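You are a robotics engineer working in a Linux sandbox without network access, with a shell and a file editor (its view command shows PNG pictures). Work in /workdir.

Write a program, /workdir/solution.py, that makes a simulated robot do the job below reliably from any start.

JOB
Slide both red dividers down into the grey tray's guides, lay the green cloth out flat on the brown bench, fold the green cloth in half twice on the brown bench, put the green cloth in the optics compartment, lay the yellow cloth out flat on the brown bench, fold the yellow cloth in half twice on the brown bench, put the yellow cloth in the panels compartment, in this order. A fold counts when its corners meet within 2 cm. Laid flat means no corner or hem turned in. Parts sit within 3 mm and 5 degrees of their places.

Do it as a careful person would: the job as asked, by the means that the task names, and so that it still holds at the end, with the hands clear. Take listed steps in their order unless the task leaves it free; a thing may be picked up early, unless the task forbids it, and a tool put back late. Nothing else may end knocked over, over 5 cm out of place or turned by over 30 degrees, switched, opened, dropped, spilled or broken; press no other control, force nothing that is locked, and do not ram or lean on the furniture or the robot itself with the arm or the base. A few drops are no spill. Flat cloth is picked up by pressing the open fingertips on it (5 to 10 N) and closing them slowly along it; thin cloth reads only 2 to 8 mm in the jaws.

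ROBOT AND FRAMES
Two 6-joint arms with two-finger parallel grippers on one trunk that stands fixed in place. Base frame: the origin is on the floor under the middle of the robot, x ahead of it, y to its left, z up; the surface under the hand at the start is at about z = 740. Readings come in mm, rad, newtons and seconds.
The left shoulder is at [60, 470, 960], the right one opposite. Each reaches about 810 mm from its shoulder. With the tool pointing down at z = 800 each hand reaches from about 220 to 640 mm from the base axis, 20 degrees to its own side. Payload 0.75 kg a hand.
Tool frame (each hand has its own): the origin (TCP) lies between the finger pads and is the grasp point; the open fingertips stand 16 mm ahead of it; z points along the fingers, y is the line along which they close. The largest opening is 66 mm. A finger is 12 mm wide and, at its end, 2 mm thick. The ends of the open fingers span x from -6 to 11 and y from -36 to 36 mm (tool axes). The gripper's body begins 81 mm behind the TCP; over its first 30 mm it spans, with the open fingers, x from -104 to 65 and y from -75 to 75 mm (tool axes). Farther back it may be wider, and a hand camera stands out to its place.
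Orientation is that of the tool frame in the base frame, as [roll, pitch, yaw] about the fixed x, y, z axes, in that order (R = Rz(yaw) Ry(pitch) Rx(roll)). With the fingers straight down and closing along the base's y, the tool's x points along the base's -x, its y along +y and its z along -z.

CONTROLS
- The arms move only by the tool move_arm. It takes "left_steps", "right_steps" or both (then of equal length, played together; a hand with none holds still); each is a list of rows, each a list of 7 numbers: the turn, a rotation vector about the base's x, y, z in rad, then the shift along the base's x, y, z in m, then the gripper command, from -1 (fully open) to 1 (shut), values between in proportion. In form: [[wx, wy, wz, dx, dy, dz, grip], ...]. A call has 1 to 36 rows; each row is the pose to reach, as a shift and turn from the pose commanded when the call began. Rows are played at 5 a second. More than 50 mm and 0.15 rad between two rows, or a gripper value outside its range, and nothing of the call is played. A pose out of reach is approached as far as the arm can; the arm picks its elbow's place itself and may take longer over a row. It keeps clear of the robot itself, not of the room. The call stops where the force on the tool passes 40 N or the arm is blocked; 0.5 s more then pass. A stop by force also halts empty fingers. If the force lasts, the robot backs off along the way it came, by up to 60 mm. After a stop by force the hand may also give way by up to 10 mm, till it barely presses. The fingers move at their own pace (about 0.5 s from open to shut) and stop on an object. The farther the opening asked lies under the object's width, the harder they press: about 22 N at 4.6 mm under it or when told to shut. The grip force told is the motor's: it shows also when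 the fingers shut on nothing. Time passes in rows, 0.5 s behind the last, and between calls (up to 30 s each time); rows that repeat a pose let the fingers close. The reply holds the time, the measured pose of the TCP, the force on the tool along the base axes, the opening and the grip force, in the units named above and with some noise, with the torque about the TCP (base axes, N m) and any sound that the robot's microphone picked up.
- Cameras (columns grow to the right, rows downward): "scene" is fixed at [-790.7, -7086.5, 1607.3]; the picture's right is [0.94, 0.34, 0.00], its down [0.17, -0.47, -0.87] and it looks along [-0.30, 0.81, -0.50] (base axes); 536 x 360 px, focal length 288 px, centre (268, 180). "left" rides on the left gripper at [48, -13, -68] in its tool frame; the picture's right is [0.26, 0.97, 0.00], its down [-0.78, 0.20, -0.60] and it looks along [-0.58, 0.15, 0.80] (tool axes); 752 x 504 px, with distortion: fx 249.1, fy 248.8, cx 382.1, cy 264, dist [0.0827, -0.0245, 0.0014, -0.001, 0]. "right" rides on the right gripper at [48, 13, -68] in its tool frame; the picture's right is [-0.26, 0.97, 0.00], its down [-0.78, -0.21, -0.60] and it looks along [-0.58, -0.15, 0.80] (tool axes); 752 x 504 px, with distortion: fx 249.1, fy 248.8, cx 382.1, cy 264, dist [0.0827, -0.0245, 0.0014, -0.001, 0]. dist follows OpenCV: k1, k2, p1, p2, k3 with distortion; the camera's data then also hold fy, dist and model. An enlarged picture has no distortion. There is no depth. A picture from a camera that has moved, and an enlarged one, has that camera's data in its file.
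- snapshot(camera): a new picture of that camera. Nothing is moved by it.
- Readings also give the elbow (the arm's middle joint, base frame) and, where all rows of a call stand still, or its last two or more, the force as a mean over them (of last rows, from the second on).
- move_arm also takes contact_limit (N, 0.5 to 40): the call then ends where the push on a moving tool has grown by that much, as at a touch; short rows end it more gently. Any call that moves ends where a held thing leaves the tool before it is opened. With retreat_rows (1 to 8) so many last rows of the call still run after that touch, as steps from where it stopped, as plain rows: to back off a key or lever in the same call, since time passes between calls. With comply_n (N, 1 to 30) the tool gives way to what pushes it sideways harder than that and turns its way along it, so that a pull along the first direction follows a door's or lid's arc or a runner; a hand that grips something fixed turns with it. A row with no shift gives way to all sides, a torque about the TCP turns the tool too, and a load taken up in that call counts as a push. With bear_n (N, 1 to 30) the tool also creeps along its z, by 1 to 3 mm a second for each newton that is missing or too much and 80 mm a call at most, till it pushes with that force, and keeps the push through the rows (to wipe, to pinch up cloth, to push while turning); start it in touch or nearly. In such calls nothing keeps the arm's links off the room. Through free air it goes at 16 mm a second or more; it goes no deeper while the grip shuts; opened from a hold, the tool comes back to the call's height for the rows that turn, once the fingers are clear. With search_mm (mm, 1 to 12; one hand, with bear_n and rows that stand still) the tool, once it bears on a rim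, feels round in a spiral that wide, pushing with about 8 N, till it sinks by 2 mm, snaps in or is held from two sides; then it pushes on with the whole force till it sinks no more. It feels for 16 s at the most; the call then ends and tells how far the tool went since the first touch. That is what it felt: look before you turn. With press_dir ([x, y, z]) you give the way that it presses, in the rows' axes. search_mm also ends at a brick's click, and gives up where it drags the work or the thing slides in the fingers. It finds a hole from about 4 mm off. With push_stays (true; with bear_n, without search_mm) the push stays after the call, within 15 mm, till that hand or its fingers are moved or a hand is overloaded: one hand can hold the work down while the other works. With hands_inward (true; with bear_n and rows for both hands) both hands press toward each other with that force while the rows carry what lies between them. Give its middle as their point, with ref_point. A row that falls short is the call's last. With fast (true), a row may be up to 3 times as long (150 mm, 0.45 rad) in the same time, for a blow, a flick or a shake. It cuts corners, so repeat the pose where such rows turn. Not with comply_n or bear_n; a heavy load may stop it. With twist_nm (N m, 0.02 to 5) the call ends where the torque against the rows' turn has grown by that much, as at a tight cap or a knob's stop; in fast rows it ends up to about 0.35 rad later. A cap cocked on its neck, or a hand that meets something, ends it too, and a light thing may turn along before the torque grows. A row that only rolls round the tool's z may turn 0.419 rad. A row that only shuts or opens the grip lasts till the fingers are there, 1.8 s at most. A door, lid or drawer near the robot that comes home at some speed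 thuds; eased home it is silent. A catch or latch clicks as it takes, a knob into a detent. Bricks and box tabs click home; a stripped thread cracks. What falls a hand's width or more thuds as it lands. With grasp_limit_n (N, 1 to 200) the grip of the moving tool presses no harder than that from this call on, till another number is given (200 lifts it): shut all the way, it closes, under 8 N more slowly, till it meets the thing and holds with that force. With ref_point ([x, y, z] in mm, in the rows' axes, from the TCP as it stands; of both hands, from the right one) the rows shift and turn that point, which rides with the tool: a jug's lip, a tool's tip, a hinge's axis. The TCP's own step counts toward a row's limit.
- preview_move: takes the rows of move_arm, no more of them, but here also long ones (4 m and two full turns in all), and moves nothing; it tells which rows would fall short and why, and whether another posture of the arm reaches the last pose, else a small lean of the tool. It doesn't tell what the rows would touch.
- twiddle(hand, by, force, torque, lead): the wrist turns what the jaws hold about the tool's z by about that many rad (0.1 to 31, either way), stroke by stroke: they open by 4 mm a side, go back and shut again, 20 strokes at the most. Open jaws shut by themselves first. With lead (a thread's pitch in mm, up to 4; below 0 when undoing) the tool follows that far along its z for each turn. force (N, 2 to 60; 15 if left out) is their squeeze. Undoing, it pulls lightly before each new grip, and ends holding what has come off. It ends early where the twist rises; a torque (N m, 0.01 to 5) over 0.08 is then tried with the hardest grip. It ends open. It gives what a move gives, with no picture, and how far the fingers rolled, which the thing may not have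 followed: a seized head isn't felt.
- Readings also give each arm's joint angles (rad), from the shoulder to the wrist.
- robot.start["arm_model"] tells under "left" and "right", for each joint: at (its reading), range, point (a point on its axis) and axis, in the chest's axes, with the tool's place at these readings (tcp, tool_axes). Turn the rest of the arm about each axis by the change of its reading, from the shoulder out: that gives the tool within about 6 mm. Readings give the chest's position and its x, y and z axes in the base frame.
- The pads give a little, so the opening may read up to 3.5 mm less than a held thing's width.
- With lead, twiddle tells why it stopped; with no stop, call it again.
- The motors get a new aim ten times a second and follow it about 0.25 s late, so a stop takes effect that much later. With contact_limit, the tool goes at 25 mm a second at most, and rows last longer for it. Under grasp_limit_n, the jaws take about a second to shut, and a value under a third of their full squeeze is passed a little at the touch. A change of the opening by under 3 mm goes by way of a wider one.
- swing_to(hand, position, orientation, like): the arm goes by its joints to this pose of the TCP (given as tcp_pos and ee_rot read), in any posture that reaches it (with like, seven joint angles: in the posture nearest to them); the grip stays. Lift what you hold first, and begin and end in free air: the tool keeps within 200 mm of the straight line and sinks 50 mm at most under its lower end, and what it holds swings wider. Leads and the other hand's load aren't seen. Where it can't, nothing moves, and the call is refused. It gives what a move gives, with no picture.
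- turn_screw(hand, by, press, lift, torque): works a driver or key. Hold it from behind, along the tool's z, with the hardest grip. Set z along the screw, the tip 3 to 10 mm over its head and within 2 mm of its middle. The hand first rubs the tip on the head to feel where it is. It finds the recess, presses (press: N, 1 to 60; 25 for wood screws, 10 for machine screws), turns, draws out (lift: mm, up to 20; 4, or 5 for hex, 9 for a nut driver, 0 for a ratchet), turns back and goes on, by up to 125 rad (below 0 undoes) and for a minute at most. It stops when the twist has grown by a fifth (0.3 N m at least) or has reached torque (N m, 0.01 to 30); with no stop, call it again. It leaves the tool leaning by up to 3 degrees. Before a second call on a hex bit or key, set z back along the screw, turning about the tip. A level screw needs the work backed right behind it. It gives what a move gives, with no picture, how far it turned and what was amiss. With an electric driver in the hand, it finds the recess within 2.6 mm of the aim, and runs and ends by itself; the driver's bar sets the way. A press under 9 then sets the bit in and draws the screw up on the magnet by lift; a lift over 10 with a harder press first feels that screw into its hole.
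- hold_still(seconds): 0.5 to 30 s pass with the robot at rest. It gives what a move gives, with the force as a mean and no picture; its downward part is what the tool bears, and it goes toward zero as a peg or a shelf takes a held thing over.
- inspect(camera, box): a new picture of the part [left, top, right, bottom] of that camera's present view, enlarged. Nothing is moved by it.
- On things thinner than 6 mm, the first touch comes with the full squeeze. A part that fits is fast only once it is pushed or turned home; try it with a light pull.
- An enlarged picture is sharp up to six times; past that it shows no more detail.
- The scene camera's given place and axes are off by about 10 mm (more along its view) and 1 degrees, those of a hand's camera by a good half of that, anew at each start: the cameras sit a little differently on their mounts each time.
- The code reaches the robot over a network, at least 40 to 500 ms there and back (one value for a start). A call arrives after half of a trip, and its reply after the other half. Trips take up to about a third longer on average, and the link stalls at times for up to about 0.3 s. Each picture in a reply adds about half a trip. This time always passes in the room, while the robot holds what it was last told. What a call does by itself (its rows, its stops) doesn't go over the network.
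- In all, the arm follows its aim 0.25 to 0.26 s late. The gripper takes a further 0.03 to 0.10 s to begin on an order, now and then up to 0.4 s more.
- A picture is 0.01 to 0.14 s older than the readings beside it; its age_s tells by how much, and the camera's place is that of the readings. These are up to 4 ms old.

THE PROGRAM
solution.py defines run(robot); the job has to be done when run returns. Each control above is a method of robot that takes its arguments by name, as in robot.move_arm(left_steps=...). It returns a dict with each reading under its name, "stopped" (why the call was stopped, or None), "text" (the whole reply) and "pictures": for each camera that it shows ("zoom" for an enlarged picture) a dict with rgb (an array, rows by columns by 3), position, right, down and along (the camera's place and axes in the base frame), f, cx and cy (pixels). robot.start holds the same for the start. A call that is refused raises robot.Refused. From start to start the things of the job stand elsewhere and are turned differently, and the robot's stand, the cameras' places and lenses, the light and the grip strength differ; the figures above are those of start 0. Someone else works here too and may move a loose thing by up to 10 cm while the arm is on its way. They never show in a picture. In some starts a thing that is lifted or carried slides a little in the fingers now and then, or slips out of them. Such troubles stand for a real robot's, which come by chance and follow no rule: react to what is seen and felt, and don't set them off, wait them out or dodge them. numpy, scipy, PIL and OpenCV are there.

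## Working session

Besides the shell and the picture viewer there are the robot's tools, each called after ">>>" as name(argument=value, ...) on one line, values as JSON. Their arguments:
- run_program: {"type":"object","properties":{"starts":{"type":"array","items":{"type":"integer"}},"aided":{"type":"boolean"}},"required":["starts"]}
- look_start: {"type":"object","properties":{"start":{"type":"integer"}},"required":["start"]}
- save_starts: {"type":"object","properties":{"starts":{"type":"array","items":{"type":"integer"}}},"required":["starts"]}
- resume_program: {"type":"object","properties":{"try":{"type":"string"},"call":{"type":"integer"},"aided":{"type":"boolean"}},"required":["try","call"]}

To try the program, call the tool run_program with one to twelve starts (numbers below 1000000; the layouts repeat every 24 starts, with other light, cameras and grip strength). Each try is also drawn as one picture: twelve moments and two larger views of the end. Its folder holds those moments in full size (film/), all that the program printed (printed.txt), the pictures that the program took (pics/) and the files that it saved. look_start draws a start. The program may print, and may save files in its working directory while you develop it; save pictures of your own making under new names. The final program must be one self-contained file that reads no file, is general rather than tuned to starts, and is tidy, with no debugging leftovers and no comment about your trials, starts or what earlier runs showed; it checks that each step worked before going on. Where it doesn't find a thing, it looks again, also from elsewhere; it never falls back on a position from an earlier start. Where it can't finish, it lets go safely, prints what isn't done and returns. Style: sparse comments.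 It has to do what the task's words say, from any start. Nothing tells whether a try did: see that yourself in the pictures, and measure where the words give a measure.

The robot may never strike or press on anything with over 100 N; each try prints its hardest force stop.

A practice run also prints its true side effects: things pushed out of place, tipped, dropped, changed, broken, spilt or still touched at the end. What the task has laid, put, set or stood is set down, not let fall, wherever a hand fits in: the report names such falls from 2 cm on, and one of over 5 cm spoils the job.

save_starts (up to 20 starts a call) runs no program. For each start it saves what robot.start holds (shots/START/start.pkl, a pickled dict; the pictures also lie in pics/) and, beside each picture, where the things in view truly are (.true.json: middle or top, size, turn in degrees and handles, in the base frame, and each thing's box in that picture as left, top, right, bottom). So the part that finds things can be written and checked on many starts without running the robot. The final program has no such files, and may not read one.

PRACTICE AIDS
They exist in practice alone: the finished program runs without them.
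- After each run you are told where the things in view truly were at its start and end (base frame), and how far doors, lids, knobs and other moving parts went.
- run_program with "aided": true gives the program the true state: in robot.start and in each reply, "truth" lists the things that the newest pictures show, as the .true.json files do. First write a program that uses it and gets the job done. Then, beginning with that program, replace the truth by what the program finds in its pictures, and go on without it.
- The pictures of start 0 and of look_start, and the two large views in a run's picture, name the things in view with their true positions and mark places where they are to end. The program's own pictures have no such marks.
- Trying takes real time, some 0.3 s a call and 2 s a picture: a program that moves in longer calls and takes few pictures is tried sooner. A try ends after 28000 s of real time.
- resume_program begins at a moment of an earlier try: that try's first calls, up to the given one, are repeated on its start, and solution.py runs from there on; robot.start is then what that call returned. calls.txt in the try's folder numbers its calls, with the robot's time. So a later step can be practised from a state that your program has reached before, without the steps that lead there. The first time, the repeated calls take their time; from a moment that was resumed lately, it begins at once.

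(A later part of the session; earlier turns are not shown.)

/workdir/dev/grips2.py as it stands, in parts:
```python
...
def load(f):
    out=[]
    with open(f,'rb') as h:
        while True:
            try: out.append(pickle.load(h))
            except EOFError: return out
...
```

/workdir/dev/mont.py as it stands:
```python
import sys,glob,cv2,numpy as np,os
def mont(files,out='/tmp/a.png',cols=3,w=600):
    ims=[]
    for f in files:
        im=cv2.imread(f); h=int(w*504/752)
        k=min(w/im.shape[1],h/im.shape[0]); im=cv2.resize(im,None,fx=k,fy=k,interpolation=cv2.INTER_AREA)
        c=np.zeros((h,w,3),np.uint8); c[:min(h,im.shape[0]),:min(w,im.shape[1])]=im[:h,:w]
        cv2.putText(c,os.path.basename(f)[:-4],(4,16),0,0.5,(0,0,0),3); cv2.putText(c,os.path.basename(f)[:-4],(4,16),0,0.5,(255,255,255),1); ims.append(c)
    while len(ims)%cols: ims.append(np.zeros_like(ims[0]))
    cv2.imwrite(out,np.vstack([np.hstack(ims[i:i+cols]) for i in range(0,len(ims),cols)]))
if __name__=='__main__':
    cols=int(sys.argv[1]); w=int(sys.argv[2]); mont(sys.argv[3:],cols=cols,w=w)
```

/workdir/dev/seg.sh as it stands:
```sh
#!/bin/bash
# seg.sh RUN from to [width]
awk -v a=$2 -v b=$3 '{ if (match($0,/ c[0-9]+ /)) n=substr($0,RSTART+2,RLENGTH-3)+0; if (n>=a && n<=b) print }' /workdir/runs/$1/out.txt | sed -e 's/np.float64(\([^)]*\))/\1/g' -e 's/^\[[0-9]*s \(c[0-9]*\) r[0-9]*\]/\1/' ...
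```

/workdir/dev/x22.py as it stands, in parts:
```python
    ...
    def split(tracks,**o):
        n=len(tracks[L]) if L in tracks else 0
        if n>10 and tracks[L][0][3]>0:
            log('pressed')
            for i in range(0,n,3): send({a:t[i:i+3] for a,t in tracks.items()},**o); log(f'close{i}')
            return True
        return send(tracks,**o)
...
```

```bash
cd /workdir; for a in "090_start4 249 275" "090_start4 402 429" "090_start11 488 515" "090_start11 642 670" "090_start7 383 408" "090_start7 536 548" "090_start7 644 656"; do echo "-- $a"; dev/seg.sh $a 150 | grep -E "closed|took [lr]|drawn|turned|released|motion|RES F2 max|RES F1"; done; dev/seg.sh 090_start7 216 222 150
```

```text
-- 090_start4 249 275
c249 RES F1 L[0,3,2] R[3,1,4]
c251 motion [-0.81 -0.55] 0.33 0.48 53
c254 closed [([-3.0,-7.6,6.0],3.6)]
c256 took l[329,12,13]w1.9 [[274,3,22],[281,-14,11],[260,238,1],[260,242,2]] 0.46 26.0
c258 drawn l[333,-99,113]w1.9 [[277,-93,97],[276,-117,100],[280,95,1],[279,96,2]] 0.38 126.0
c259 motion [  19.48 -141.04] 2.87 0.59 149
c261 motion [  19.1  -140.75] 3.71 0.77 146
c264 turned l[342,90,14]w1.9 [[289,103,1],[350,54,23],[281,97,1],[279,95,5]] 0.23 48.0
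c267 released l[343,120,90]w49.8 r[222,-135,266]w65.5 [[287,102,1],[349,43,13],[281,96,1],[279,95,4]] 0.25 33.0
c275 RES F2 max 88 pairs [3. 7.] open 0.24 top 33.0
-- 090_start4 402 429
c402 RES F1 L[3,1,2] R[-4,9,1]
c404 motion [-0.02 -0.3 ] 0.2 0.48 62
c408 closed [([0.7,-4.8,3.9],4.8)]
c410 took l[339,14,15]w1.8 [[282,-16,14],[259,242,1],[262,242,4],[277,-7,14]] 0.46 26.0
c412 drawn l[349,-98,113]w1.6 [[286,-110,105],[270,95,1],[274,96,3],[284,-107,97]] 0.38 124.0
c413 motion [  11.64 -138.41] 7.15 3.07 225
c415 motion [  10.51 -139.94] 5.46 1.03 240
c418 turned l[329,95,15]w1.8 [[268,102,2],[269,99,1],[273,100,1],[343,55,2]] 0.26 26.0
c421 released l[328,127,91]w49.6 r[227,-132,266]w65.5 [[266,99,2],[269,99,1],[273,100,1],[343,54,2]] 0.26 25.0
c429 RES F2 max 92 pairs [3. 7.] open 0.26 top 23.0
-- 090_start11 488 515
c488 RES F1 L[9,5,3] R[-2,-5,0]
c490 motion [ 0.02 -0.99] -0.46 0.42 54
c495 closed [([0.7,-0.5,6.5],2.3)]
c497 took l[320,7,17]w2.3 [[268,-5,27],[272,-3,30],[269,247,4],[260,242,1]] 0.48 36.0
c499 drawn l[317,-108,116]w2.3 [[262,-118,119],[272,-86,123],[265,88,4],[257,83,1]] 0.39 127.0
c500 motion [  -3.02 -153.26] 2.84 0.73 140
c502 motion [  -4.31 -152.41] 4.47 0.94 142
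c504 turned l[319,78,14]w2.3 [[268,79,34],[272,83,33],[263,95,5],[256,87,1]] 0.25 42.0
c507 released l[317,107,89]w50.3 r[222,-141,283]w65.9 [[261,95,9],[265,99,8],[263,95,2],[256,87,1]] 0.27 20.0
c515 RES F2 max 16 pairs [5. 7.] open 0.27 top 19.0
-- 090_start11 642 670
c642 RES F1 L[1,2,2] R[1,4,7]
c644 motion [-0.2  -1.08] 0.37 0.36 62
c649 closed [([-3.8,-3.5,6.7],3.5)]
c651 took l[325,7,15]w2.0 [[270,-17,18],[259,238,1],[260,240,3],[270,-12,28]] 0.48 29.0
c653 drawn l[329,-109,113]w2.0 [[268,-115,100],[271,86,1],[272,88,2],[282,-72,107]] 0.39 129.0
c654 motion [  13.71 -149.01] 2.64 0.59 178
c656 motion [  14.37 -149.88] 1.89 0.81 222
c659 turned l[334,80,16]w2.0 [[288,92,22],[272,86,1],[273,89,1],[287,103,6]] 0.25 31.0
c662 released l[333,111,92]w49.9 r[223,-144,283]w64.4 [[285,98,15],[272,86,1],[273,89,1],[276,105,1]] 0.26 20.0
c670 RES F2 max 22 pairs [ 4. 15.] open 0.26 top 20.0
-- 090_start7 383 408
c383 RES F1 L[2,-3,2] R[-1,-1,3]
c385 motion [0.46 1.41] -0.22 0.51 65
c388 closed [([-2.0,-4.9,6.7],4.6)]
c390 took l[323,11,11]w1.9 [[267,-17,15],[252,239,5],[250,243,3],[268,-18,6]] 0.46 24.0
c392 drawn l[326,-102,112]w1.9 [[262,-115,105],[272,89,4],[270,94,3],[266,-122,97]] 0.4 126.0
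c393 motion [  18.48 -144.  ] 2.89 0.66 130
c395 motion [  18.02 -143.91] 4.47 0.71 144
c397 turned l[332,87,14]w1.9 [[279,110,19],[277,103,3],[276,106,2],[274,88,12]] 0.25 50.0
c400 released l[333,117,89]w50.5 r[212,-149,280]w65.4 [[279,115,6],[277,102,2],[275,106,1],[273,90,7]] 0.26 34.0
c408 RES F2 max 24 pairs [4. 9.] open 0.27 top 32.0
-- 090_start7 536 548
c536 RES F1 L[2,-8,7] R[2,-5,2]
c538 motion [0.12 1.48] 0.13 0.37 61
c542 closed [([-2.2,-4.0,4.3],3.0)]
c544 took l[316,9,12]w1.5 [[254,240,1],[259,-15,1],[267,-22,1],[255,232,8]] 0.48 19.0
c546 drawn l[316,-105,114]w1.5 [[289,136,1],[216,-115,1],[255,-102,108],[277,99,8]] 0.47 122.0
c547 motion [   0.3  -119.09] 1.98 10.96 228
-- 090_start7 644 656
c644 RES F1 L[0,-10,7] R[1,-6,1]
c646 motion [0.14 1.08] 0.26 0.39 60
c650 closed [([-4.4,-4.7,4.9],4.2)]
c652 took l[318,9,12]w1.5 [[258,241,6],[261,-17,6],[268,-24,8],[258,231,13]] 0.48 21.0
c654 drawn l[315,-106,114]w1.5 [[295,138,6],[224,-113,2],[254,-108,103],[279,96,10]] 0.46 124.0
c655 motion [   3.05 -136.9 ] 1.26 12.85 229
c216 laid l[368,225,13]w1.9 r[369,-12,16]w1.5 [[254,-26,2],[252,238,5],[252,241,1],[255,-24,1]] 0.45 22.0
c221 look green area 0.469 sure 1.00 sides [114. 270. 119. 262.] gaps [0.3 4.3 6.2 4.4] [[364,238],[250,241],[254,-29],[373,-24]]
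c221    truth [[256,-28,1],[252,238,5],[252,241,1],[256,-25,1]] 0.46 25.0
c221 folded? 1 [-17.   8. -12.  -0.] [0. 4. 6. 4.] 21.05
c221 RES undone 1 max 269 pairs [3. 5.] open 0.46 top 25.0 L[0,-3,4] R[0,-3,0]
c221 pair 0.56 [([281.0,212.0],44,0.5),([286.0,1.0],44,0.34)]
```

```bash
cd /workdir; ls runs/090_*/d_*close.png; python dev/mont.py 3 600 runs/090_start4/d_*close.png runs/090_start11/d_*close.png runs/090_start7/d_*close.png runs/089_start1/d_*close.png
```

```text
runs/090_start11/d_0516_close.png
runs/090_start11/d_0671_close.png
runs/090_start4/d_0276_close.png
runs/090_start4/d_0430_close.png
runs/090_start7/d_0409_close.png
```

View /tmp/a.png

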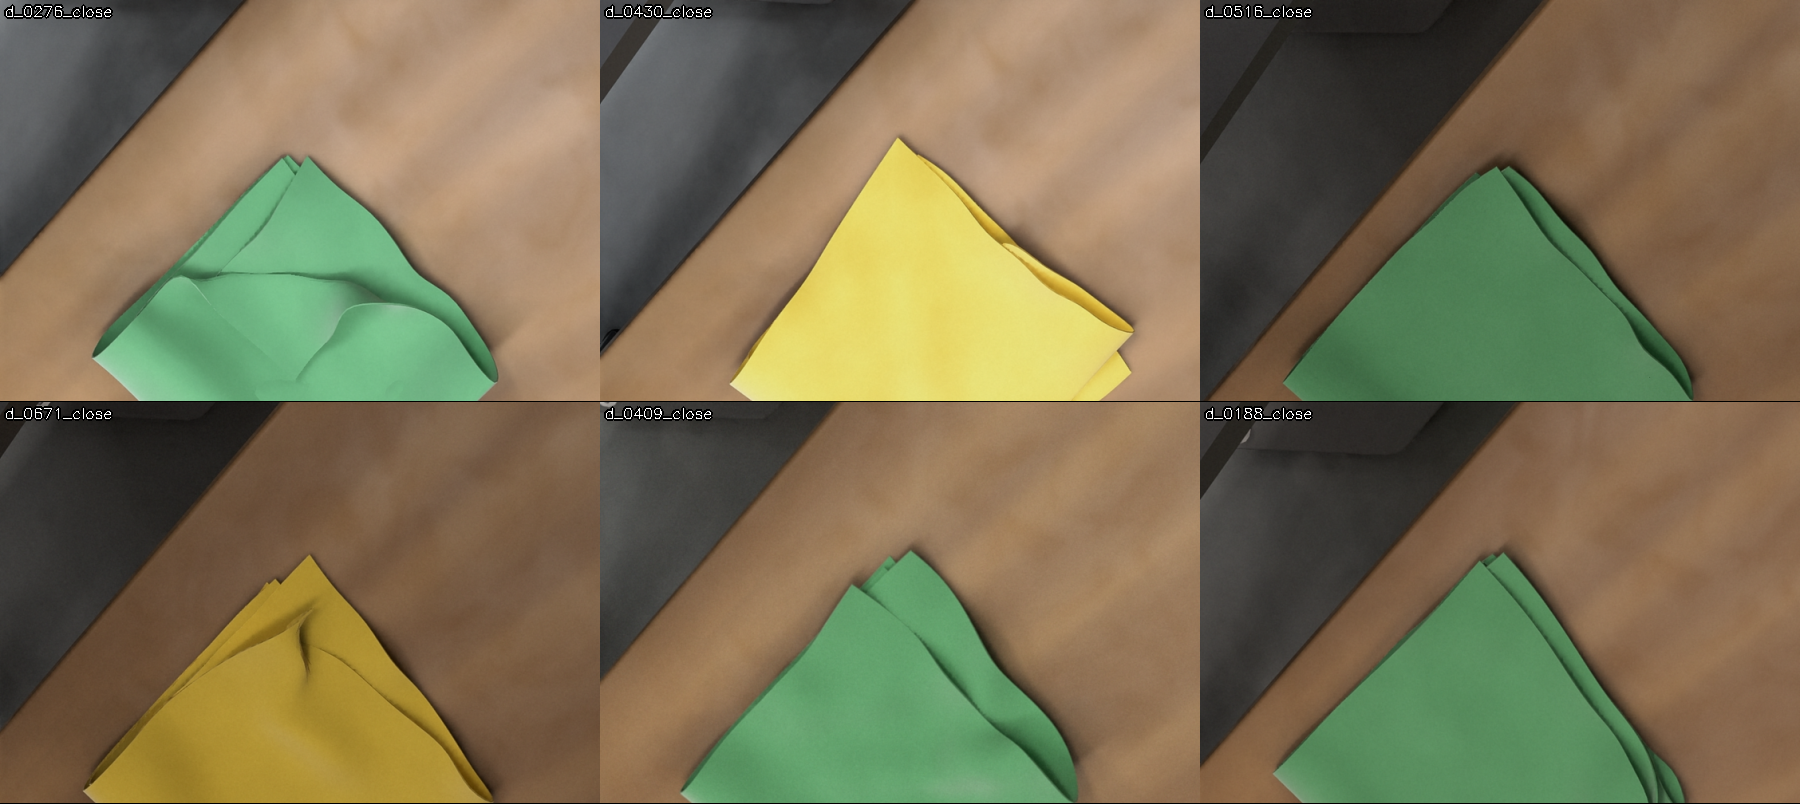

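```bash
cd /workdir; cat > dev/picof.py <<'E'
import sys,glob,pickle,os
def views(run):
    f=open(f'/workdir/runs/{run}/rec.pkl','rb'); out=[]
    while True:
        try: r=pickle.load(f)
        except EOFError: break
        if r[0]=='view': out.append(r)
    fs=sorted([p for p in glob.glob(f'/workdir/runs/{run}/pics/*.png') if not os.path.basename(p).startswith('000')],key=lambda p:int(os.path.basename(p).split('_')[0]))
    fs=fs[len(fs)-len(out):]
    return {r[1]:(p,r) for r,p in zip(out,fs)}
if __name__=='__main__':
    for a in sys.argv[1:]:
        run,*ns=a.split(':'); v=views(run)
        for n in ns:
            lo,hi=(n.split('-')+[n])[:2]
            for k in v:
                if int(lo)<=k<=int(hi): print(v[k][0])
E
python dev/mont.py 3 560 $(python dev/picof.py 090_start5:429 090_start2:370 090_start0:559 090_start7:217-221)
```

```text
(no output)
```

View /tmp/a.png

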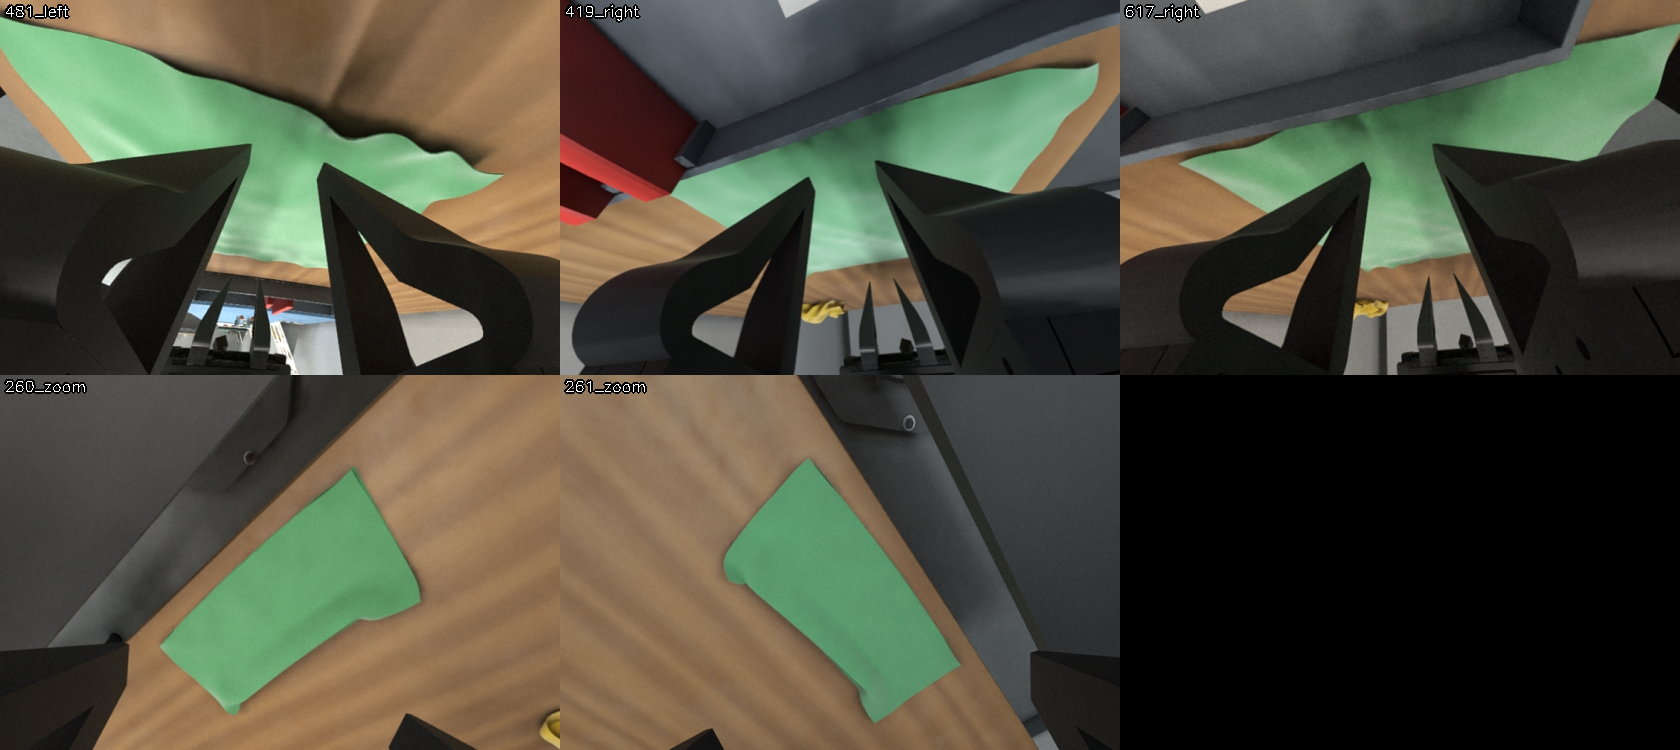

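```bash
cd /workdir; wc -l src/*.py; ls dev | head -100; cat src/pa_fold.py
```

```text
   145 src/p0_base.py
   308 src/p1_arm.py
   237 src/p2_view.py
   137 src/p3_survey.py
   146 src/p4_cell.py
   125 src/p5_dividers.py
   283 src/p6_insert.py
   124 src/p7_sheet.py
   272 src/p8_hands.py
   248 src/p9_cloth.py
   141 src/pa_fold.py
    59 src/pb_run.py
  2225 total
__pycache__
build.py
cl.sh
dbg.py
ex0.py
grips.py
grips2.py
lib0.py
mont.py
old_p8.py
old_p9.py
picof.py
poses.pkl
queue.txt
rec.py
res.sh
results.txt
seg.sh
sheets.py
show.sh
sol.py
src_064
src_090
sum.sh
t1.py
t10.py
t11.py
t12.py
t13.py
t14.py
t15.py
t16.py
t17.py
t18.py
t2.py
t3.py
t4.py
t5.py
t6.py
t7.py
t8.py
t9.py
vis0.py
x1.py
x10.py
x11.py
x12.py
x13.py
x14.py
x15.py
x16.py
x17.py
x18.py
x19.py
x2.py
x20.py
x21.py
x22.py
x23.py
x24.py
x25.py
x26.py
x27.py
x28.py
x29.py
x3.py
x30.py
x31.py
x32.py
x33.py
x34.py
x35.py
x36.py
x37.py
x4.py
x5.py
x6.py
x7.py
x8.py
x9.py
MOST_STEPS, MOST_MISSES = 60, 8
# How far the hands take the cloth from its edge, and how far the doubled end then stands out of the hand.
RIDGE_INSET, END_DEPTH, PACK_INSET, END_OVERHANG = 14.0, 26.0, 15.0, 9.0
STRIP_REACH = 550.0


def is_folded(sheet, folds, slack=0.0):
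    """Whether the silhouette is that of the cloth with its edges meeting, folded once or twice."""
    if abs(sheet.cover * 2 ** folds - 1) > 0.16:
        return False
    corners, sides, gaps = sheet.measures()
    excess = sides - CLOTH_SIDE / np.tile([2, folds], 2)
    trace("folded?", folds, excess.round(), gaps.round(), overshoot(sheet.outline, corners))  #dbg
    return max(np.abs(excess).max() - 17, gaps.max() - 14, overshoot(sheet.outline, corners) - 12) < slack


class ClothWork(Spreader):
    """Spreads, folds and stows one cloth."""

    def run(self, compartment):
        """Goes on by what each look shows; a fold that fails is begun again from the flat cloth."""
        folds = 0
        for _ in range(MOST_STEPS):
            try:
                sheet = self.look((230, 190, 130)[folds])
                hopeful = self.missed < 2
                if hopeful and folds == 2 and is_folded(sheet, 2):
                    trace("RES F2", spread_of(self.colour))  #dbg
                    trace_close(self, sheet)  #dbg
                    if self.cell.scene.tray.clearance(sheet.centre) > -40:
                        self.stow(sheet, compartment)
                    if self.lies_stowed(compartment):
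                        return
                    folds = 0
                elif hopeful and folds and is_folded(sheet, 1):
                    trace("RES F1", pairs_of(self.colour))  #dbg
                    folds = 2
                    self.second_fold(sheet)
                elif hopeful and self.lies_flat(sheet):
                    trace("RES flat", flat_of(self.colour))  #dbg
                    folds, self.marks, self.best, self.touches = 1, [], 0.0, []
                    self.first_fold(sheet)
                else:
                    if folds: trace("RES undone", folds, spread_of(self.colour), pairs_of(self.colour))  #dbg
                    folds = 0
                    self.spread(sheet)
                self.missed = 0
            except Failure as failure:
                trace_failure(failure)  #dbg
                self.missed += 1
                self.put_down()
                if self.missed >= MOST_MISSES:
                    raise
        raise Failure(f"the {self.colour} cloth doesn't stay folded")

    def first_fold(self, sheet):
        """Lifts the cloth by the middles of its side hems, so that it hangs doubled, and draws it over the bench's edge."""
        cell, hands, (left, right) = self.cell, self.hands, self.cell.arms
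        far_left, near_left, near_right, far_right = quadrangle(sheet.outline)
        along = unit(far_left + near_left - far_right - near_right)
        skew = (far_left + far_right - near_left - near_right) @ along / 8
        ends = {left: (far_left + near_left) / 2 + skew * across(along), right: (far_right + near_right) / 2 - skew * across(along)}
        trace("skew", skew)  #dbg
        hands.take({arm: Grip(end - arm.side * RIDGE_INSET * along, across(along), 35, 3.5, facing=-arm.side * along)
                    for arm, end in ends.items()}, sheet, push=10)
        trace_cloth(self, "took")  #dbg
        yaws = {arm: -arm.side * np.pi / 2 for arm in cell.arms}
        middle, span, turn = (left.tip + right.tip) / 2, norm(left.tip - right.tip), wrap(heading(along) - np.pi / 2)
        hands.move_pair([hands.pair_poses(raised(middle, 60), span, {arm: yaws[arm] + turn for arm in yaws}, turn),
                         hands.pair_poses(raised(middle, 135), span, yaws)], step=16, rest=2)
        trace_cloth(self, "hanging")  #dbg
        hands.check_hold(cell.arms)
        x = self.edge + 22 + CLOTH_SIDE / 4
        y = left.shoulder[1] - np.sqrt(STRIP_REACH ** 2 - (x - left.shoulder[0]) ** 2) + CLOTH_SIDE / 2 - 9
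        way = [(self.edge + far, height, lean) for far, height, lean in
               ((-20, 135, -0.4), (-15, 75, -0.5), (40, 45, -0.5), (85, 25, -0.35), (117, 15, -0.4), (137, 10, -0.4))]
        hands.move_pair(hands.pair_way(way, y, yaws), step=16, rest=1)
        trace_cloth(self, "laid")  #dbg
        self.where = vec(x, y)
        hands.release(cell.arms, vec(1, 0), 22, rise=0)

    def second_fold(self, sheet):
        """Lifts the doubled cloth's right end, drawing the rest after it, and lays it on the left end."""
        cell, hands, (arm, watcher) = self.cell, self.hands, self.cell.arms
        far_left, near_left, near_right, far_right = quadrangle(sheet.outline)
        end, other_end = (near_right + far_right) / 2, (near_left + far_left) / 2
        outward = unit(end - other_end)
        hands.take({arm: scoop(end, outward, END_DEPTH, steps=(4.5, 1.8))}, sheet)
        trace_cloth(self, "took")  #dbg
        start, (yaw, lean), shift = arm.tip[:2], yaw_and_lean(arm.pose[1]), 155 * outward
        cell.move({arm: [hands.held_pose(arm, raised(start + far * outward, height), yaw, lean, 0.3)
                         for far, height in ((10, 50), (115, 70), (115, 115))],
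                   watcher: [cell.viewpoint(watcher, raised(other_end + shift), height=330, back=330)]}, step=12, rest=1)
        trace_cloth(self, "drawn")  #dbg
        for spread, steps in ((20, [(125, 100), (90, 80)]), (10, [(66, 66), (30, 39), (0, 13)])):
            hands.check_hold([arm])
            view = cell.snap(watcher, ring(other_end + shift, 120))
            moved, misfit = sheet.motion_seen([view], other_end, 90, [10, spread, 0.1], shift)
            if misfit > 4:
                raise Failure("the lower half has moved")
            shift, self.where = moved(other_end) - other_end, moved(other_end + outward * CLOTH_SIDE / 4)
            goal, way = moved(other_end + END_OVERHANG * outward), moved(other_end) - moved(other_end + outward)
            path = [hands.held_pose(arm, raised(goal - far * way, height), yaw + wrap(heading(way) - heading(-outward)), wanted=0.3)
                    for far, height in steps]
            cell.move({arm: path}, step=14, rest=1)
        cell.settle({arm: path[-1]}, within=2, tries=1)
        trace_cloth(self, "turned")  #dbg
        hands.release([arm], -outward)
        trace_cloth(self, "released")  #dbg
        trace("RES F2 raw", spread_of(self.colour))  #dbg
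        hands.smooth({arm: (moved(near_left), unit(moved(near_left) - self.where))}, 44)

    def stow(self, sheet, compartment):
        """Takes the folded cloth by its closed corner and draws it low over the tray's rim into the compartment."""
        cell, hands, arm = self.cell, self.hands, self.cell.right
        cell.look_into_tray()
        goal, axes = compartments(cell.scene.tray)[compartment], cell.scene.tray.R[:2, :2]
        _, open_corner, _, corner = quadrangle(sheet.outline)
        outward, diagonal = unit(corner - open_corner), heading(axes @ (np.sign(np.diag(axes)) * [1, -1]))
        hands.take({arm: Grip(corner - PACK_INSET * outward, across(outward), 42, 6)}, sheet)
        trace_cloth(self, "took")  #dbg
        # On the way to the far compartment the dividers hold one side of the cloth back, so that it trails askew.
        way, askew = direction(diagonal - 0.05 * compartment), direction(diagonal - 0.22 * compartment)
        yaw = yaw_and_lean(arm.pose[1])[0] + wrap(heading(way) - heading(outward))
        end = goal + askew * (CLOTH_SIDE / 4 * np.sqrt(2) - PACK_INSET)
        path = [(arm.tip[:2] + 30 * outward, 30, 0)] + [(end - far * way, height, lean) for far, height, lean in (
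            (250, 55, 0), (170, 60, 0), (75, 55, 0), (35, 32, 0.15), (0, 15, 0.25))]
        cell.move({arm: [hands.held_pose(arm, raised(xy, height), yaw, lean * way) for xy, height, lean in path]}, step=10, rest=1)
        trace_cloth(self, "laid")  #dbg
        self.where = goal
        hands.release([arm], way, 6, rise=0, opening=20)

    def lies_stowed(self, compartment):
        cell = self.cell
        goal = compartments(cell.scene.tray)[compartment]
        cell.park(cell.left)
        sheet = Sheet([cell.look_at_compartment(goal)], self.colour, cell.scene.tray, goal, reach=200, cell=1, height=7)
        trace_sheet(self, sheet)  #dbg
        trace("RES stow", spread_of(self.colour), I(sheet.centre - goal))  #dbg
        inside = np.abs((sheet.outline - goal) @ cell.scene.tray.R[:2, :2]) < COMPARTMENT_HALF + 14
        return is_folded(sheet, 2, slack=9) and inside.all()
```

```bash
cd /workdir; cat src/p8*.py
```

```text
PINCH_PUSH, SMOOTH_PUSH = 7.0, 5.0
SCOOP_GAP = 8.0
MOST_TILT = 0.3
LIFTED_X = 385.0
CORNER_INSET = 13
HEM_DEPTH = 24.0


class Grip:
    """A way to take cloth: the open fingers stand either side of xy, along the line jaw.

    In a scoop the finger that jaw points to stands a step lower, on the bare bench, and pushes the
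    edge, with all its layers, against the other one. Fingers that both stand on cloth take its top layer.
    """

    def __init__(self, xy, jaw, opening, strictness=1.0, steps=(0.0, 0.0), facing=(0.0, 0.0), trust=0.0):
        self.xy, self.jaw, self.opening, self.strictness, self.steps = xy, jaw, opening, strictness, steps
        self.facing, self.trust, self.scoops = facing, trust, any(steps)


def scoop(edge, outward, depth, facing=(0.0, 0.0), steps=(1.0, 0.0)):
    return Grip(edge - outward * (depth - SCOOP_GAP) / 2, outward, depth + SCOOP_GAP, 3.5, steps, facing, 1.0)


def tilt_turn(outward, step, opening):
    """The turn that sets the outer finger this step lower."""
    return rot(min(step / max(opening, 1), MOST_TILT) * np.cross(UP, outward))


def hem_grips(sheet, first, last):
    """Scoops at both ends of the hem between these indices of the outline, the hands facing each other."""
    along, grips = unit(sheet.outline[last] - sheet.outline[first]), []
    for index, way in ((first, 1), (last, -1)):
        edge, outward = sheet.edge(index + way * CORNER_INSET)[0], sheet.edge(index + way * 24)[1]
        grips.append(scoop(edge, unit(outward - across(along)), HEM_DEPTH, way * along))
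    return grips


def tip_grip(tip):
    return Grip(tip.xy - 15 * tip.outward, across(tip.outward), 38, trust=tip.trust)


def top_grip(tip):
    return Grip(tip.xy - 38 * tip.outward, across(tip.outward), 44, 0.5, trust=tip.trust)


class Hands:
    """The ways of taking, carrying and laying down cloth."""

    def __init__(self, cell):
        self.cell = cell

    def grip_poses(self, arm, grip):
        """Costs and poses with the jaws level, as near to the grip's line as the reach allows."""
        tip, facing, options = raised(grip.xy), heading(across(grip.jaw)), []
        for yaw in facing + np.arange(24) * np.pi / 12:
            for lean in (0, 0.15, -0.15, 0.3, -0.3, 0.45, -0.45, 0.6, -0.6):
                cost = grip.strictness * abs(wrap(yaw - facing, np.pi)) + 1.5 * abs(abs(lean) - 0.3 * (not grip.scoops)) \
                    + 0.15 * abs(wrap(yaw - arm.bearing(tip)))
                R = tool_rotation(yaw, lean * direction(yaw))
                if cost < 3.6 and direction(yaw) @ grip.facing >= 0 and min(arm.ease(tip, R), arm.ease(tip + 30 * UP, R)) > 0.25 \
                        and self.can_stand(tip, R, grip.opening):
                    options.append((cost, tip, R))
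        return sorted(options, key=lambda option: option[0])

    def can_stand(self, tip, R, opening):
        """Whether both fingers are on the bench or in the tray, with nothing of the hand on the tray's rim."""
        scene = self.cell.scene
        fingers = tip + np.array([[x, side * (opening / 2 + y), z] for side in (1, -1)
                                  for x, y, z in ((5, 2, 0), (-5, 2, 0), (-20, 17, -38), (13, 17, -38))]) @ R.T
        body = tip + np.array([[x, y, -97] for x in (-104, 65) for y in (-60, 0, 60)]) @ R.T
        gaps = scene.tray.clearance(fingers)
        return (gaps.min() > 4 or gaps.max() < -8) and scene.bench.clearance(fingers[[0, 1, 4, 5]]).max() < 2 \
            and np.maximum(scene.tray.clearance(body), body[:, 2] - BENCH_Z - 50).min() > 4

    def plan(self, grips):
        """The cost of the best poses for these grips that keep the arms apart, and the poses; or None."""
        cell = self.cell
        left, right = ([(cost, (tip, R), arm.spheres(tip, R)) for cost, tip, R in
                        (self.grip_poses(arm, grips[arm])[:40] if arm in grips else [(0, *cell.rest_pose(arm))])]
                       for arm in cell.arms)
        for a, b in sorted(((a, b) for a in left for b in right), key=lambda pair: pair[0][0] + pair[1][0]):
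            if spheres_gap(a[2], b[2]) > 25:
                return a[0] + b[0], {arm: pose for arm, pose in zip(cell.arms, (a[1], b[1])) if arm in grips}
        return None

    def take(self, grips, sheet=None, floor=0.0, push=PINCH_PUSH):
        """Takes the cloth with these grips; a hand that misses tries again, wider.

        Given the sheet, a close look first makes sure that it still lies as it did.
        """
        cell, plan = self.cell, self.plan(grips)
        if not plan:
            raise Failure("the cloth is out of reach")
        idle = {arm: cell.rest_pose(arm) for arm in cell.arms}
        for wider in (0, 5, 12):
            poses, openings, outwards = {}, {}, {}
            for arm, (tip, R) in plan[1].items():
                if not wider or not self.holds(arm):
                    outward = outwards[arm] = grips[arm].scoops * np.sign(R[:2, 1] @ grips[arm].jaw) * R[:, 1]
                    openings[arm] = min(grips[arm].opening + wider, MAX_OPENING)
                    poses[arm] = tip + floor * UP - outward * wider / 2, tilt_turn(outward, grips[arm].steps[0], openings[arm]) @ R
            if poses:
                cell.go(idle | {arm: (tip + 30 * UP, R, openings[arm]) for arm, (tip, R) in poses.items()}, height=90, rest=1)
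                if sheet:
                    poses = {arm: (tip + self.shift(sheet, arm, tip), R) for arm, (tip, R) in poses.items()}
                self.pinch(poses, outwards, {arm: grips[arm].steps for arm in poses}, push)
            idle = {}
        trace_miss(self, grips)  #dbg
        self.check_hold(grips)

    def shift(self, sheet, arm, tip):
        moved, misfit = sheet.motion_seen([self.cell.snap(arm)], tip[:2], 40, [4, 4, 0.02])
        shift = moved(tip[:2]) - tip[:2]
        if misfit > 4 or norm(shift) > 16:
            raise Failure("the cloth has moved")
        return np.r_[shift, 0]

    def pinch(self, poses, outwards, steps, push):
        """Presses the open fingertips down, closes them, in a scoop toward the inner one, and lifts a little."""
        cell, above = self.cell, {arm: (tip + 12 * UP, R) for arm, (tip, R) in poses.items()}
        cell.move({arm: [pose] for arm, pose in above.items()}, step=14, rest=1)
        cell.settle(above, within=1.3, tries=2)
        cell.move({arm: [(tip + (2 + 5 * norm(R[:2, 2])) * UP, R)] for arm, (tip, R) in poses.items()},
                  step=5, rest=2, push=push)
        slides, tracks = {arm: -outwards[arm] * arm.opening / 2 for arm in poses}, {arm: [] for arm in poses}
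        rows = max(int(arm.opening / (2.7 if any(steps[arm]) else 5)) for arm in poses)
        for arm in poses:
            level = tilt_turn(outwards[arm], outwards[arm] @ arm.pose[1][:, 1] * -arm.pose[1][2, 1], 1).T @ arm.read_R
            for share in np.minimum(np.arange(1, rows + 3) / rows, 1):
                R = tilt_turn(outwards[arm], np.interp(share, [0, 1], steps[arm]), max((1 - share) * arm.opening, 12)) @ level
                tracks[arm].append((arm.read_p + share * slides[arm] + (arm.read_R - R) @ TIP, R, (1 - share) * arm.opening, push))
        cell.play(tracks)
        trace("closed", [((arm.tip - poses[arm][0] - slides[arm]).round(1).tolist(), arm.width) for arm in poses])  #dbg
        cell.move({arm: [(tip + 1.2 * slides[arm] + 20 * UP, R)] for arm, (tip, R) in poses.items()}, step=7, rest=1)
        trace("took", [(arm.name[0], arm.width, int(np.degrees(yaw_and_lean(R)[0])), round(float(norm(yaw_and_lean(R)[1])), 2)) for arm, (tip, R) in poses.items()])  #dbg

    @staticmethod
    def holds(arm):
        return arm.opening == 0 and arm.width > 0.5

    def check_hold(self, arms):
        for arm in arms:
            if not self.holds(arm):
                raise Failure(f"the {arm.name} hand doesn't hold the cloth")

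    @staticmethod
    def held_pose(arm, tip, yaw, lean=(0.0, 0.0), wanted=0.6):
        lean = min(lean[0], (tip[0] - STAND_FRONT - 94) / 100), lean[1]
        R = arm.reaching(tip, yaw, max_lean=0.95, lean=lean, wanted=wanted)
        if R is None:
            raise Failure(f"the cloth is out of the {arm.name} hand's reach")
        return tip, R

    def release(self, arms, outward, sweep=20.0, rise=10.0, opening=50.0):
        """Opens a little toward the held edge, wipes it over, and opens wide on the way up."""
        paths, outward = {}, np.r_[outward, 0]
        for arm in arms:
            tip, R = arm.pose
            paths[arm] = [(*self.held_pose(arm, tip + far * outward + up * UP, *yaw_and_lean(R), wanted=0.3), width) for far, up, width in
                          ((9, 2, 20), (9 + sweep, 3 + rise, 20), (9 + sweep, 40, 20), (9 + sweep, 75, opening))]
        self.cell.move({arm: path[:1] for arm, path in paths.items()}, step=3.5, rest=1)
        self.cell.move({arm: path[1:] for arm, path in paths.items()}, step=9)

    def touch(self, poses):
        """Comes down on these poses and presses lightly."""
        cell = self.cell
        cell.go({arm: cell.rest_pose(arm) for arm in cell.arms}
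                | {arm: (tip + 45 * UP, R, 0) for arm, (tip, R) in poses.items()}, height=90)
        cell.move({arm: [(tip + 14 * UP, R)] for arm, (tip, R) in poses.items()}, step=14, rest=1)
        cell.move({arm: [(tip + (3 + 5 * norm(R[:2, 2])) * UP, R)] for arm, (tip, R) in poses.items()}, step=5, rest=2, push=SMOOTH_PUSH)

    def draw_apart(self, grips, gain):
        """Presses both hands' fingertips on the cloth and slides them this much farther apart."""
        cell, (left, right), plan = self.cell, self.cell.arms, self.plan(grips)
        if not plan:
            return
        poses = plan[1]
        self.touch(poses)
        way, span = unit((left.tip - right.tip) * [1, 1, 0]), norm(left.tip - right.tip) + gain
        for _ in range(3):
            missing = span - norm(left.tip - right.tip)
            trace("apart", gain, missing)  #dbg
            if missing > 2.5:
                shifts = np.linspace(0, missing / 2, int(missing / 5) + 2)[1:]
                cell.play({arm: [(arm.read_p + arm.side * far * way, arm.read_R, 0, SMOOTH_PUSH) for far in [*shifts, shifts[-1]]]
                           for arm in poses})
        cell.move({arm: [(arm.tip + 40 * UP, R)] for arm, (_, R) in poses.items()}, step=12)

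    def smooth(self, corners, reach):
        """Holds the cloth down with one finger while the other one strokes a corner (point, way out) flat."""
        cell = self.cell
        plan = corners and self.plan({arm: Grip(xy - (reach - 4) * outward, outward, reach, 2.5, (1.0, 0.0))
                                      for arm, (xy, outward) in corners.items()})
        if not plan:
            return
        ways = {arm: np.sign(R[:2, 1] @ corners[arm][1]) * R[:, 1] for arm, (_, R) in plan[1].items()}
        poses = {arm: (tip, tilt_turn(ways[arm], -2.5, reach) @ R) for arm, (tip, R) in plan[1].items()}
        self.touch(poses)
        openings = np.minimum(np.arange(5, reach + 12, 5), reach)
        cell.play({arm: [(arm.read_p + (ways[arm] / 2 + 0.03 * UP) * w, arm.read_R, w, SMOOTH_PUSH) for w in openings] for arm in poses})
        cell.move({arm: [(arm.tip + 40 * UP, R)] for arm, (tip, R) in poses.items()}, step=12)

    def pair_poses(self, middle, span, yaws, turn=0.0, lean=(0.0, 0.0)):
        """Both hands this far apart, the left one at left when turn is 0, their fingers leaning inward."""
        way = across(direction(turn))
        for inward in np.interp(span, [140, 230], [0.5, 0.2]) + np.arange(5) * 0.1:
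            poses = {arm: self.held_pose(arm, middle + np.r_[way, 0] * arm.side * span / 2, yaws[arm],
                                         np.array(lean) - way * arm.side * inward) for arm in self.cell.arms}
            if hands_gap(*poses.values()) > 22:
                break
        return poses

    def move_pair(self, steps, **options):
        self.cell.move({arm: [poses[arm] for poses in steps] for arm in self.cell.arms}, **options)

    def lift_pair(self, middle):
        """Carries what both hands hold to hang across the robot's front; gives the hands' yaws there."""
        left, right = arms = self.cell.arms
        start, span = (left.tip + right.tip) / 2, norm(left.tip - right.tip)
        turn = wrap(heading(left.tip - right.tip) - np.pi / 2)
        now = {arm: arm.bearing(arm.tip) + wrap(yaw_and_lean(arm.pose[1])[0] - arm.bearing(arm.tip)) for arm in arms}
        rise = {arm: self.held_pose(arm, raised(arm.tip, 70), *yaw_and_lean(arm.pose[1])) for arm in arms}
        for kept in (1, 0.6, 0.3, 0):
            yaws = {arm: arm.side * np.clip(arm.side * kept * (now[arm] - turn), -2.4, 0.9) for arm in arms}
            with suppress(Failure):
                steps = [self.pair_poses(start + (middle - start) * vec(share, share, high), span,
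                                         {arm: now[arm] + share * (yaws[arm] - now[arm]) for arm in arms}, turn * (1 - share))
                         for share, high in ((0.15, 0.6), (0.45, 0.9), (0.75, 1), (1, 1))]
                self.move_pair([rise] + steps, step=26)
                trace("lifted", kept, np.degrees([turn, *yaws.values()]).round(), span, left.width, right.width)  #dbg
                return yaws
        raise Failure("the hands can't lift the cloth together")

    def pair_way(self, way, y, yaws):
        """Poses along (x, height, forward lean), with the hands turned toward the front if they must be."""
        span = norm(self.cell.left.tip - self.cell.right.tip)
        for share in (1, 0.6, 0.3, 0):
            with suppress(Failure):
                steps = [self.pair_poses(raised((x, y), height), span, {arm: share * yaws[arm] for arm in yaws}, lean=(lean, 0))
                         for x, height, lean in way]
                if min(hands_gap(*poses.values()) for poses in steps) > 10:
                    return steps
        raise Failure("the hands can't lay the cloth together")

    def fling(self, y, near, yaws):
        """Swings the hanging cloth forward and brings it down toward the robot, trailing."""
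        steps = self.pair_way([(LIFTED_X, 300, 0.4), (505, 300, 0.45), (628, 300, 0.5), (628, 300, 0.5), (540, 217, 0.5),
                               (451, 133, 0.5), (near + 70, 50, 0.4), (near + 22, 16, 0.15), (near, 10, 0)], y, yaws)
        self.move_pair(steps[:1], rest=2)
        self.move_pair(steps[1:-2], step=140, turn=0.4, fast=True)
        self.move_pair(steps[-2:], step=18, rest=1)

    def drape(self, y, edge, far, yaws):
        """Lets the cloth down in front of the bench and draws it up over the edge, so that it trails flat."""
        steps = self.pair_way([(edge - 28, 300, -0.4), (edge - 20, 165, -0.5), (edge + 45, 85, -0.5), (edge + 130, 38, -0.35),
                               (far - 30, 16, -0.1), (far, 11, 0)], y, yaws)
        self.move_pair(steps, step=26, rest=1)

    def stretch(self, most):
        """Draws the hands apart step by step till the cloth holds them back."""
        left, right = arms = self.cell.arms
        way, span = unit(left.tip - right.tip), norm(left.tip - right.tip)
        if span > most - 12:
            return
        for _ in range(14):
            self.cell.move({arm: [(arm.tip + arm.side * 9 * way, arm.pose[1])] for arm in arms}, step=5)
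            before, span = span, norm(left.tip - right.tip)
            if span - before < 9 or span > most - 9 or not all(map(self.holds, arms)):
                break
        self.cell.move({arm: [(arm.tip - arm.side * (18 - span + before) / 2 * way, arm.pose[1])] for arm in arms})
        trace("stretch", span, norm(left.tip - right.tip), left.width, right.width)  #dbg
```

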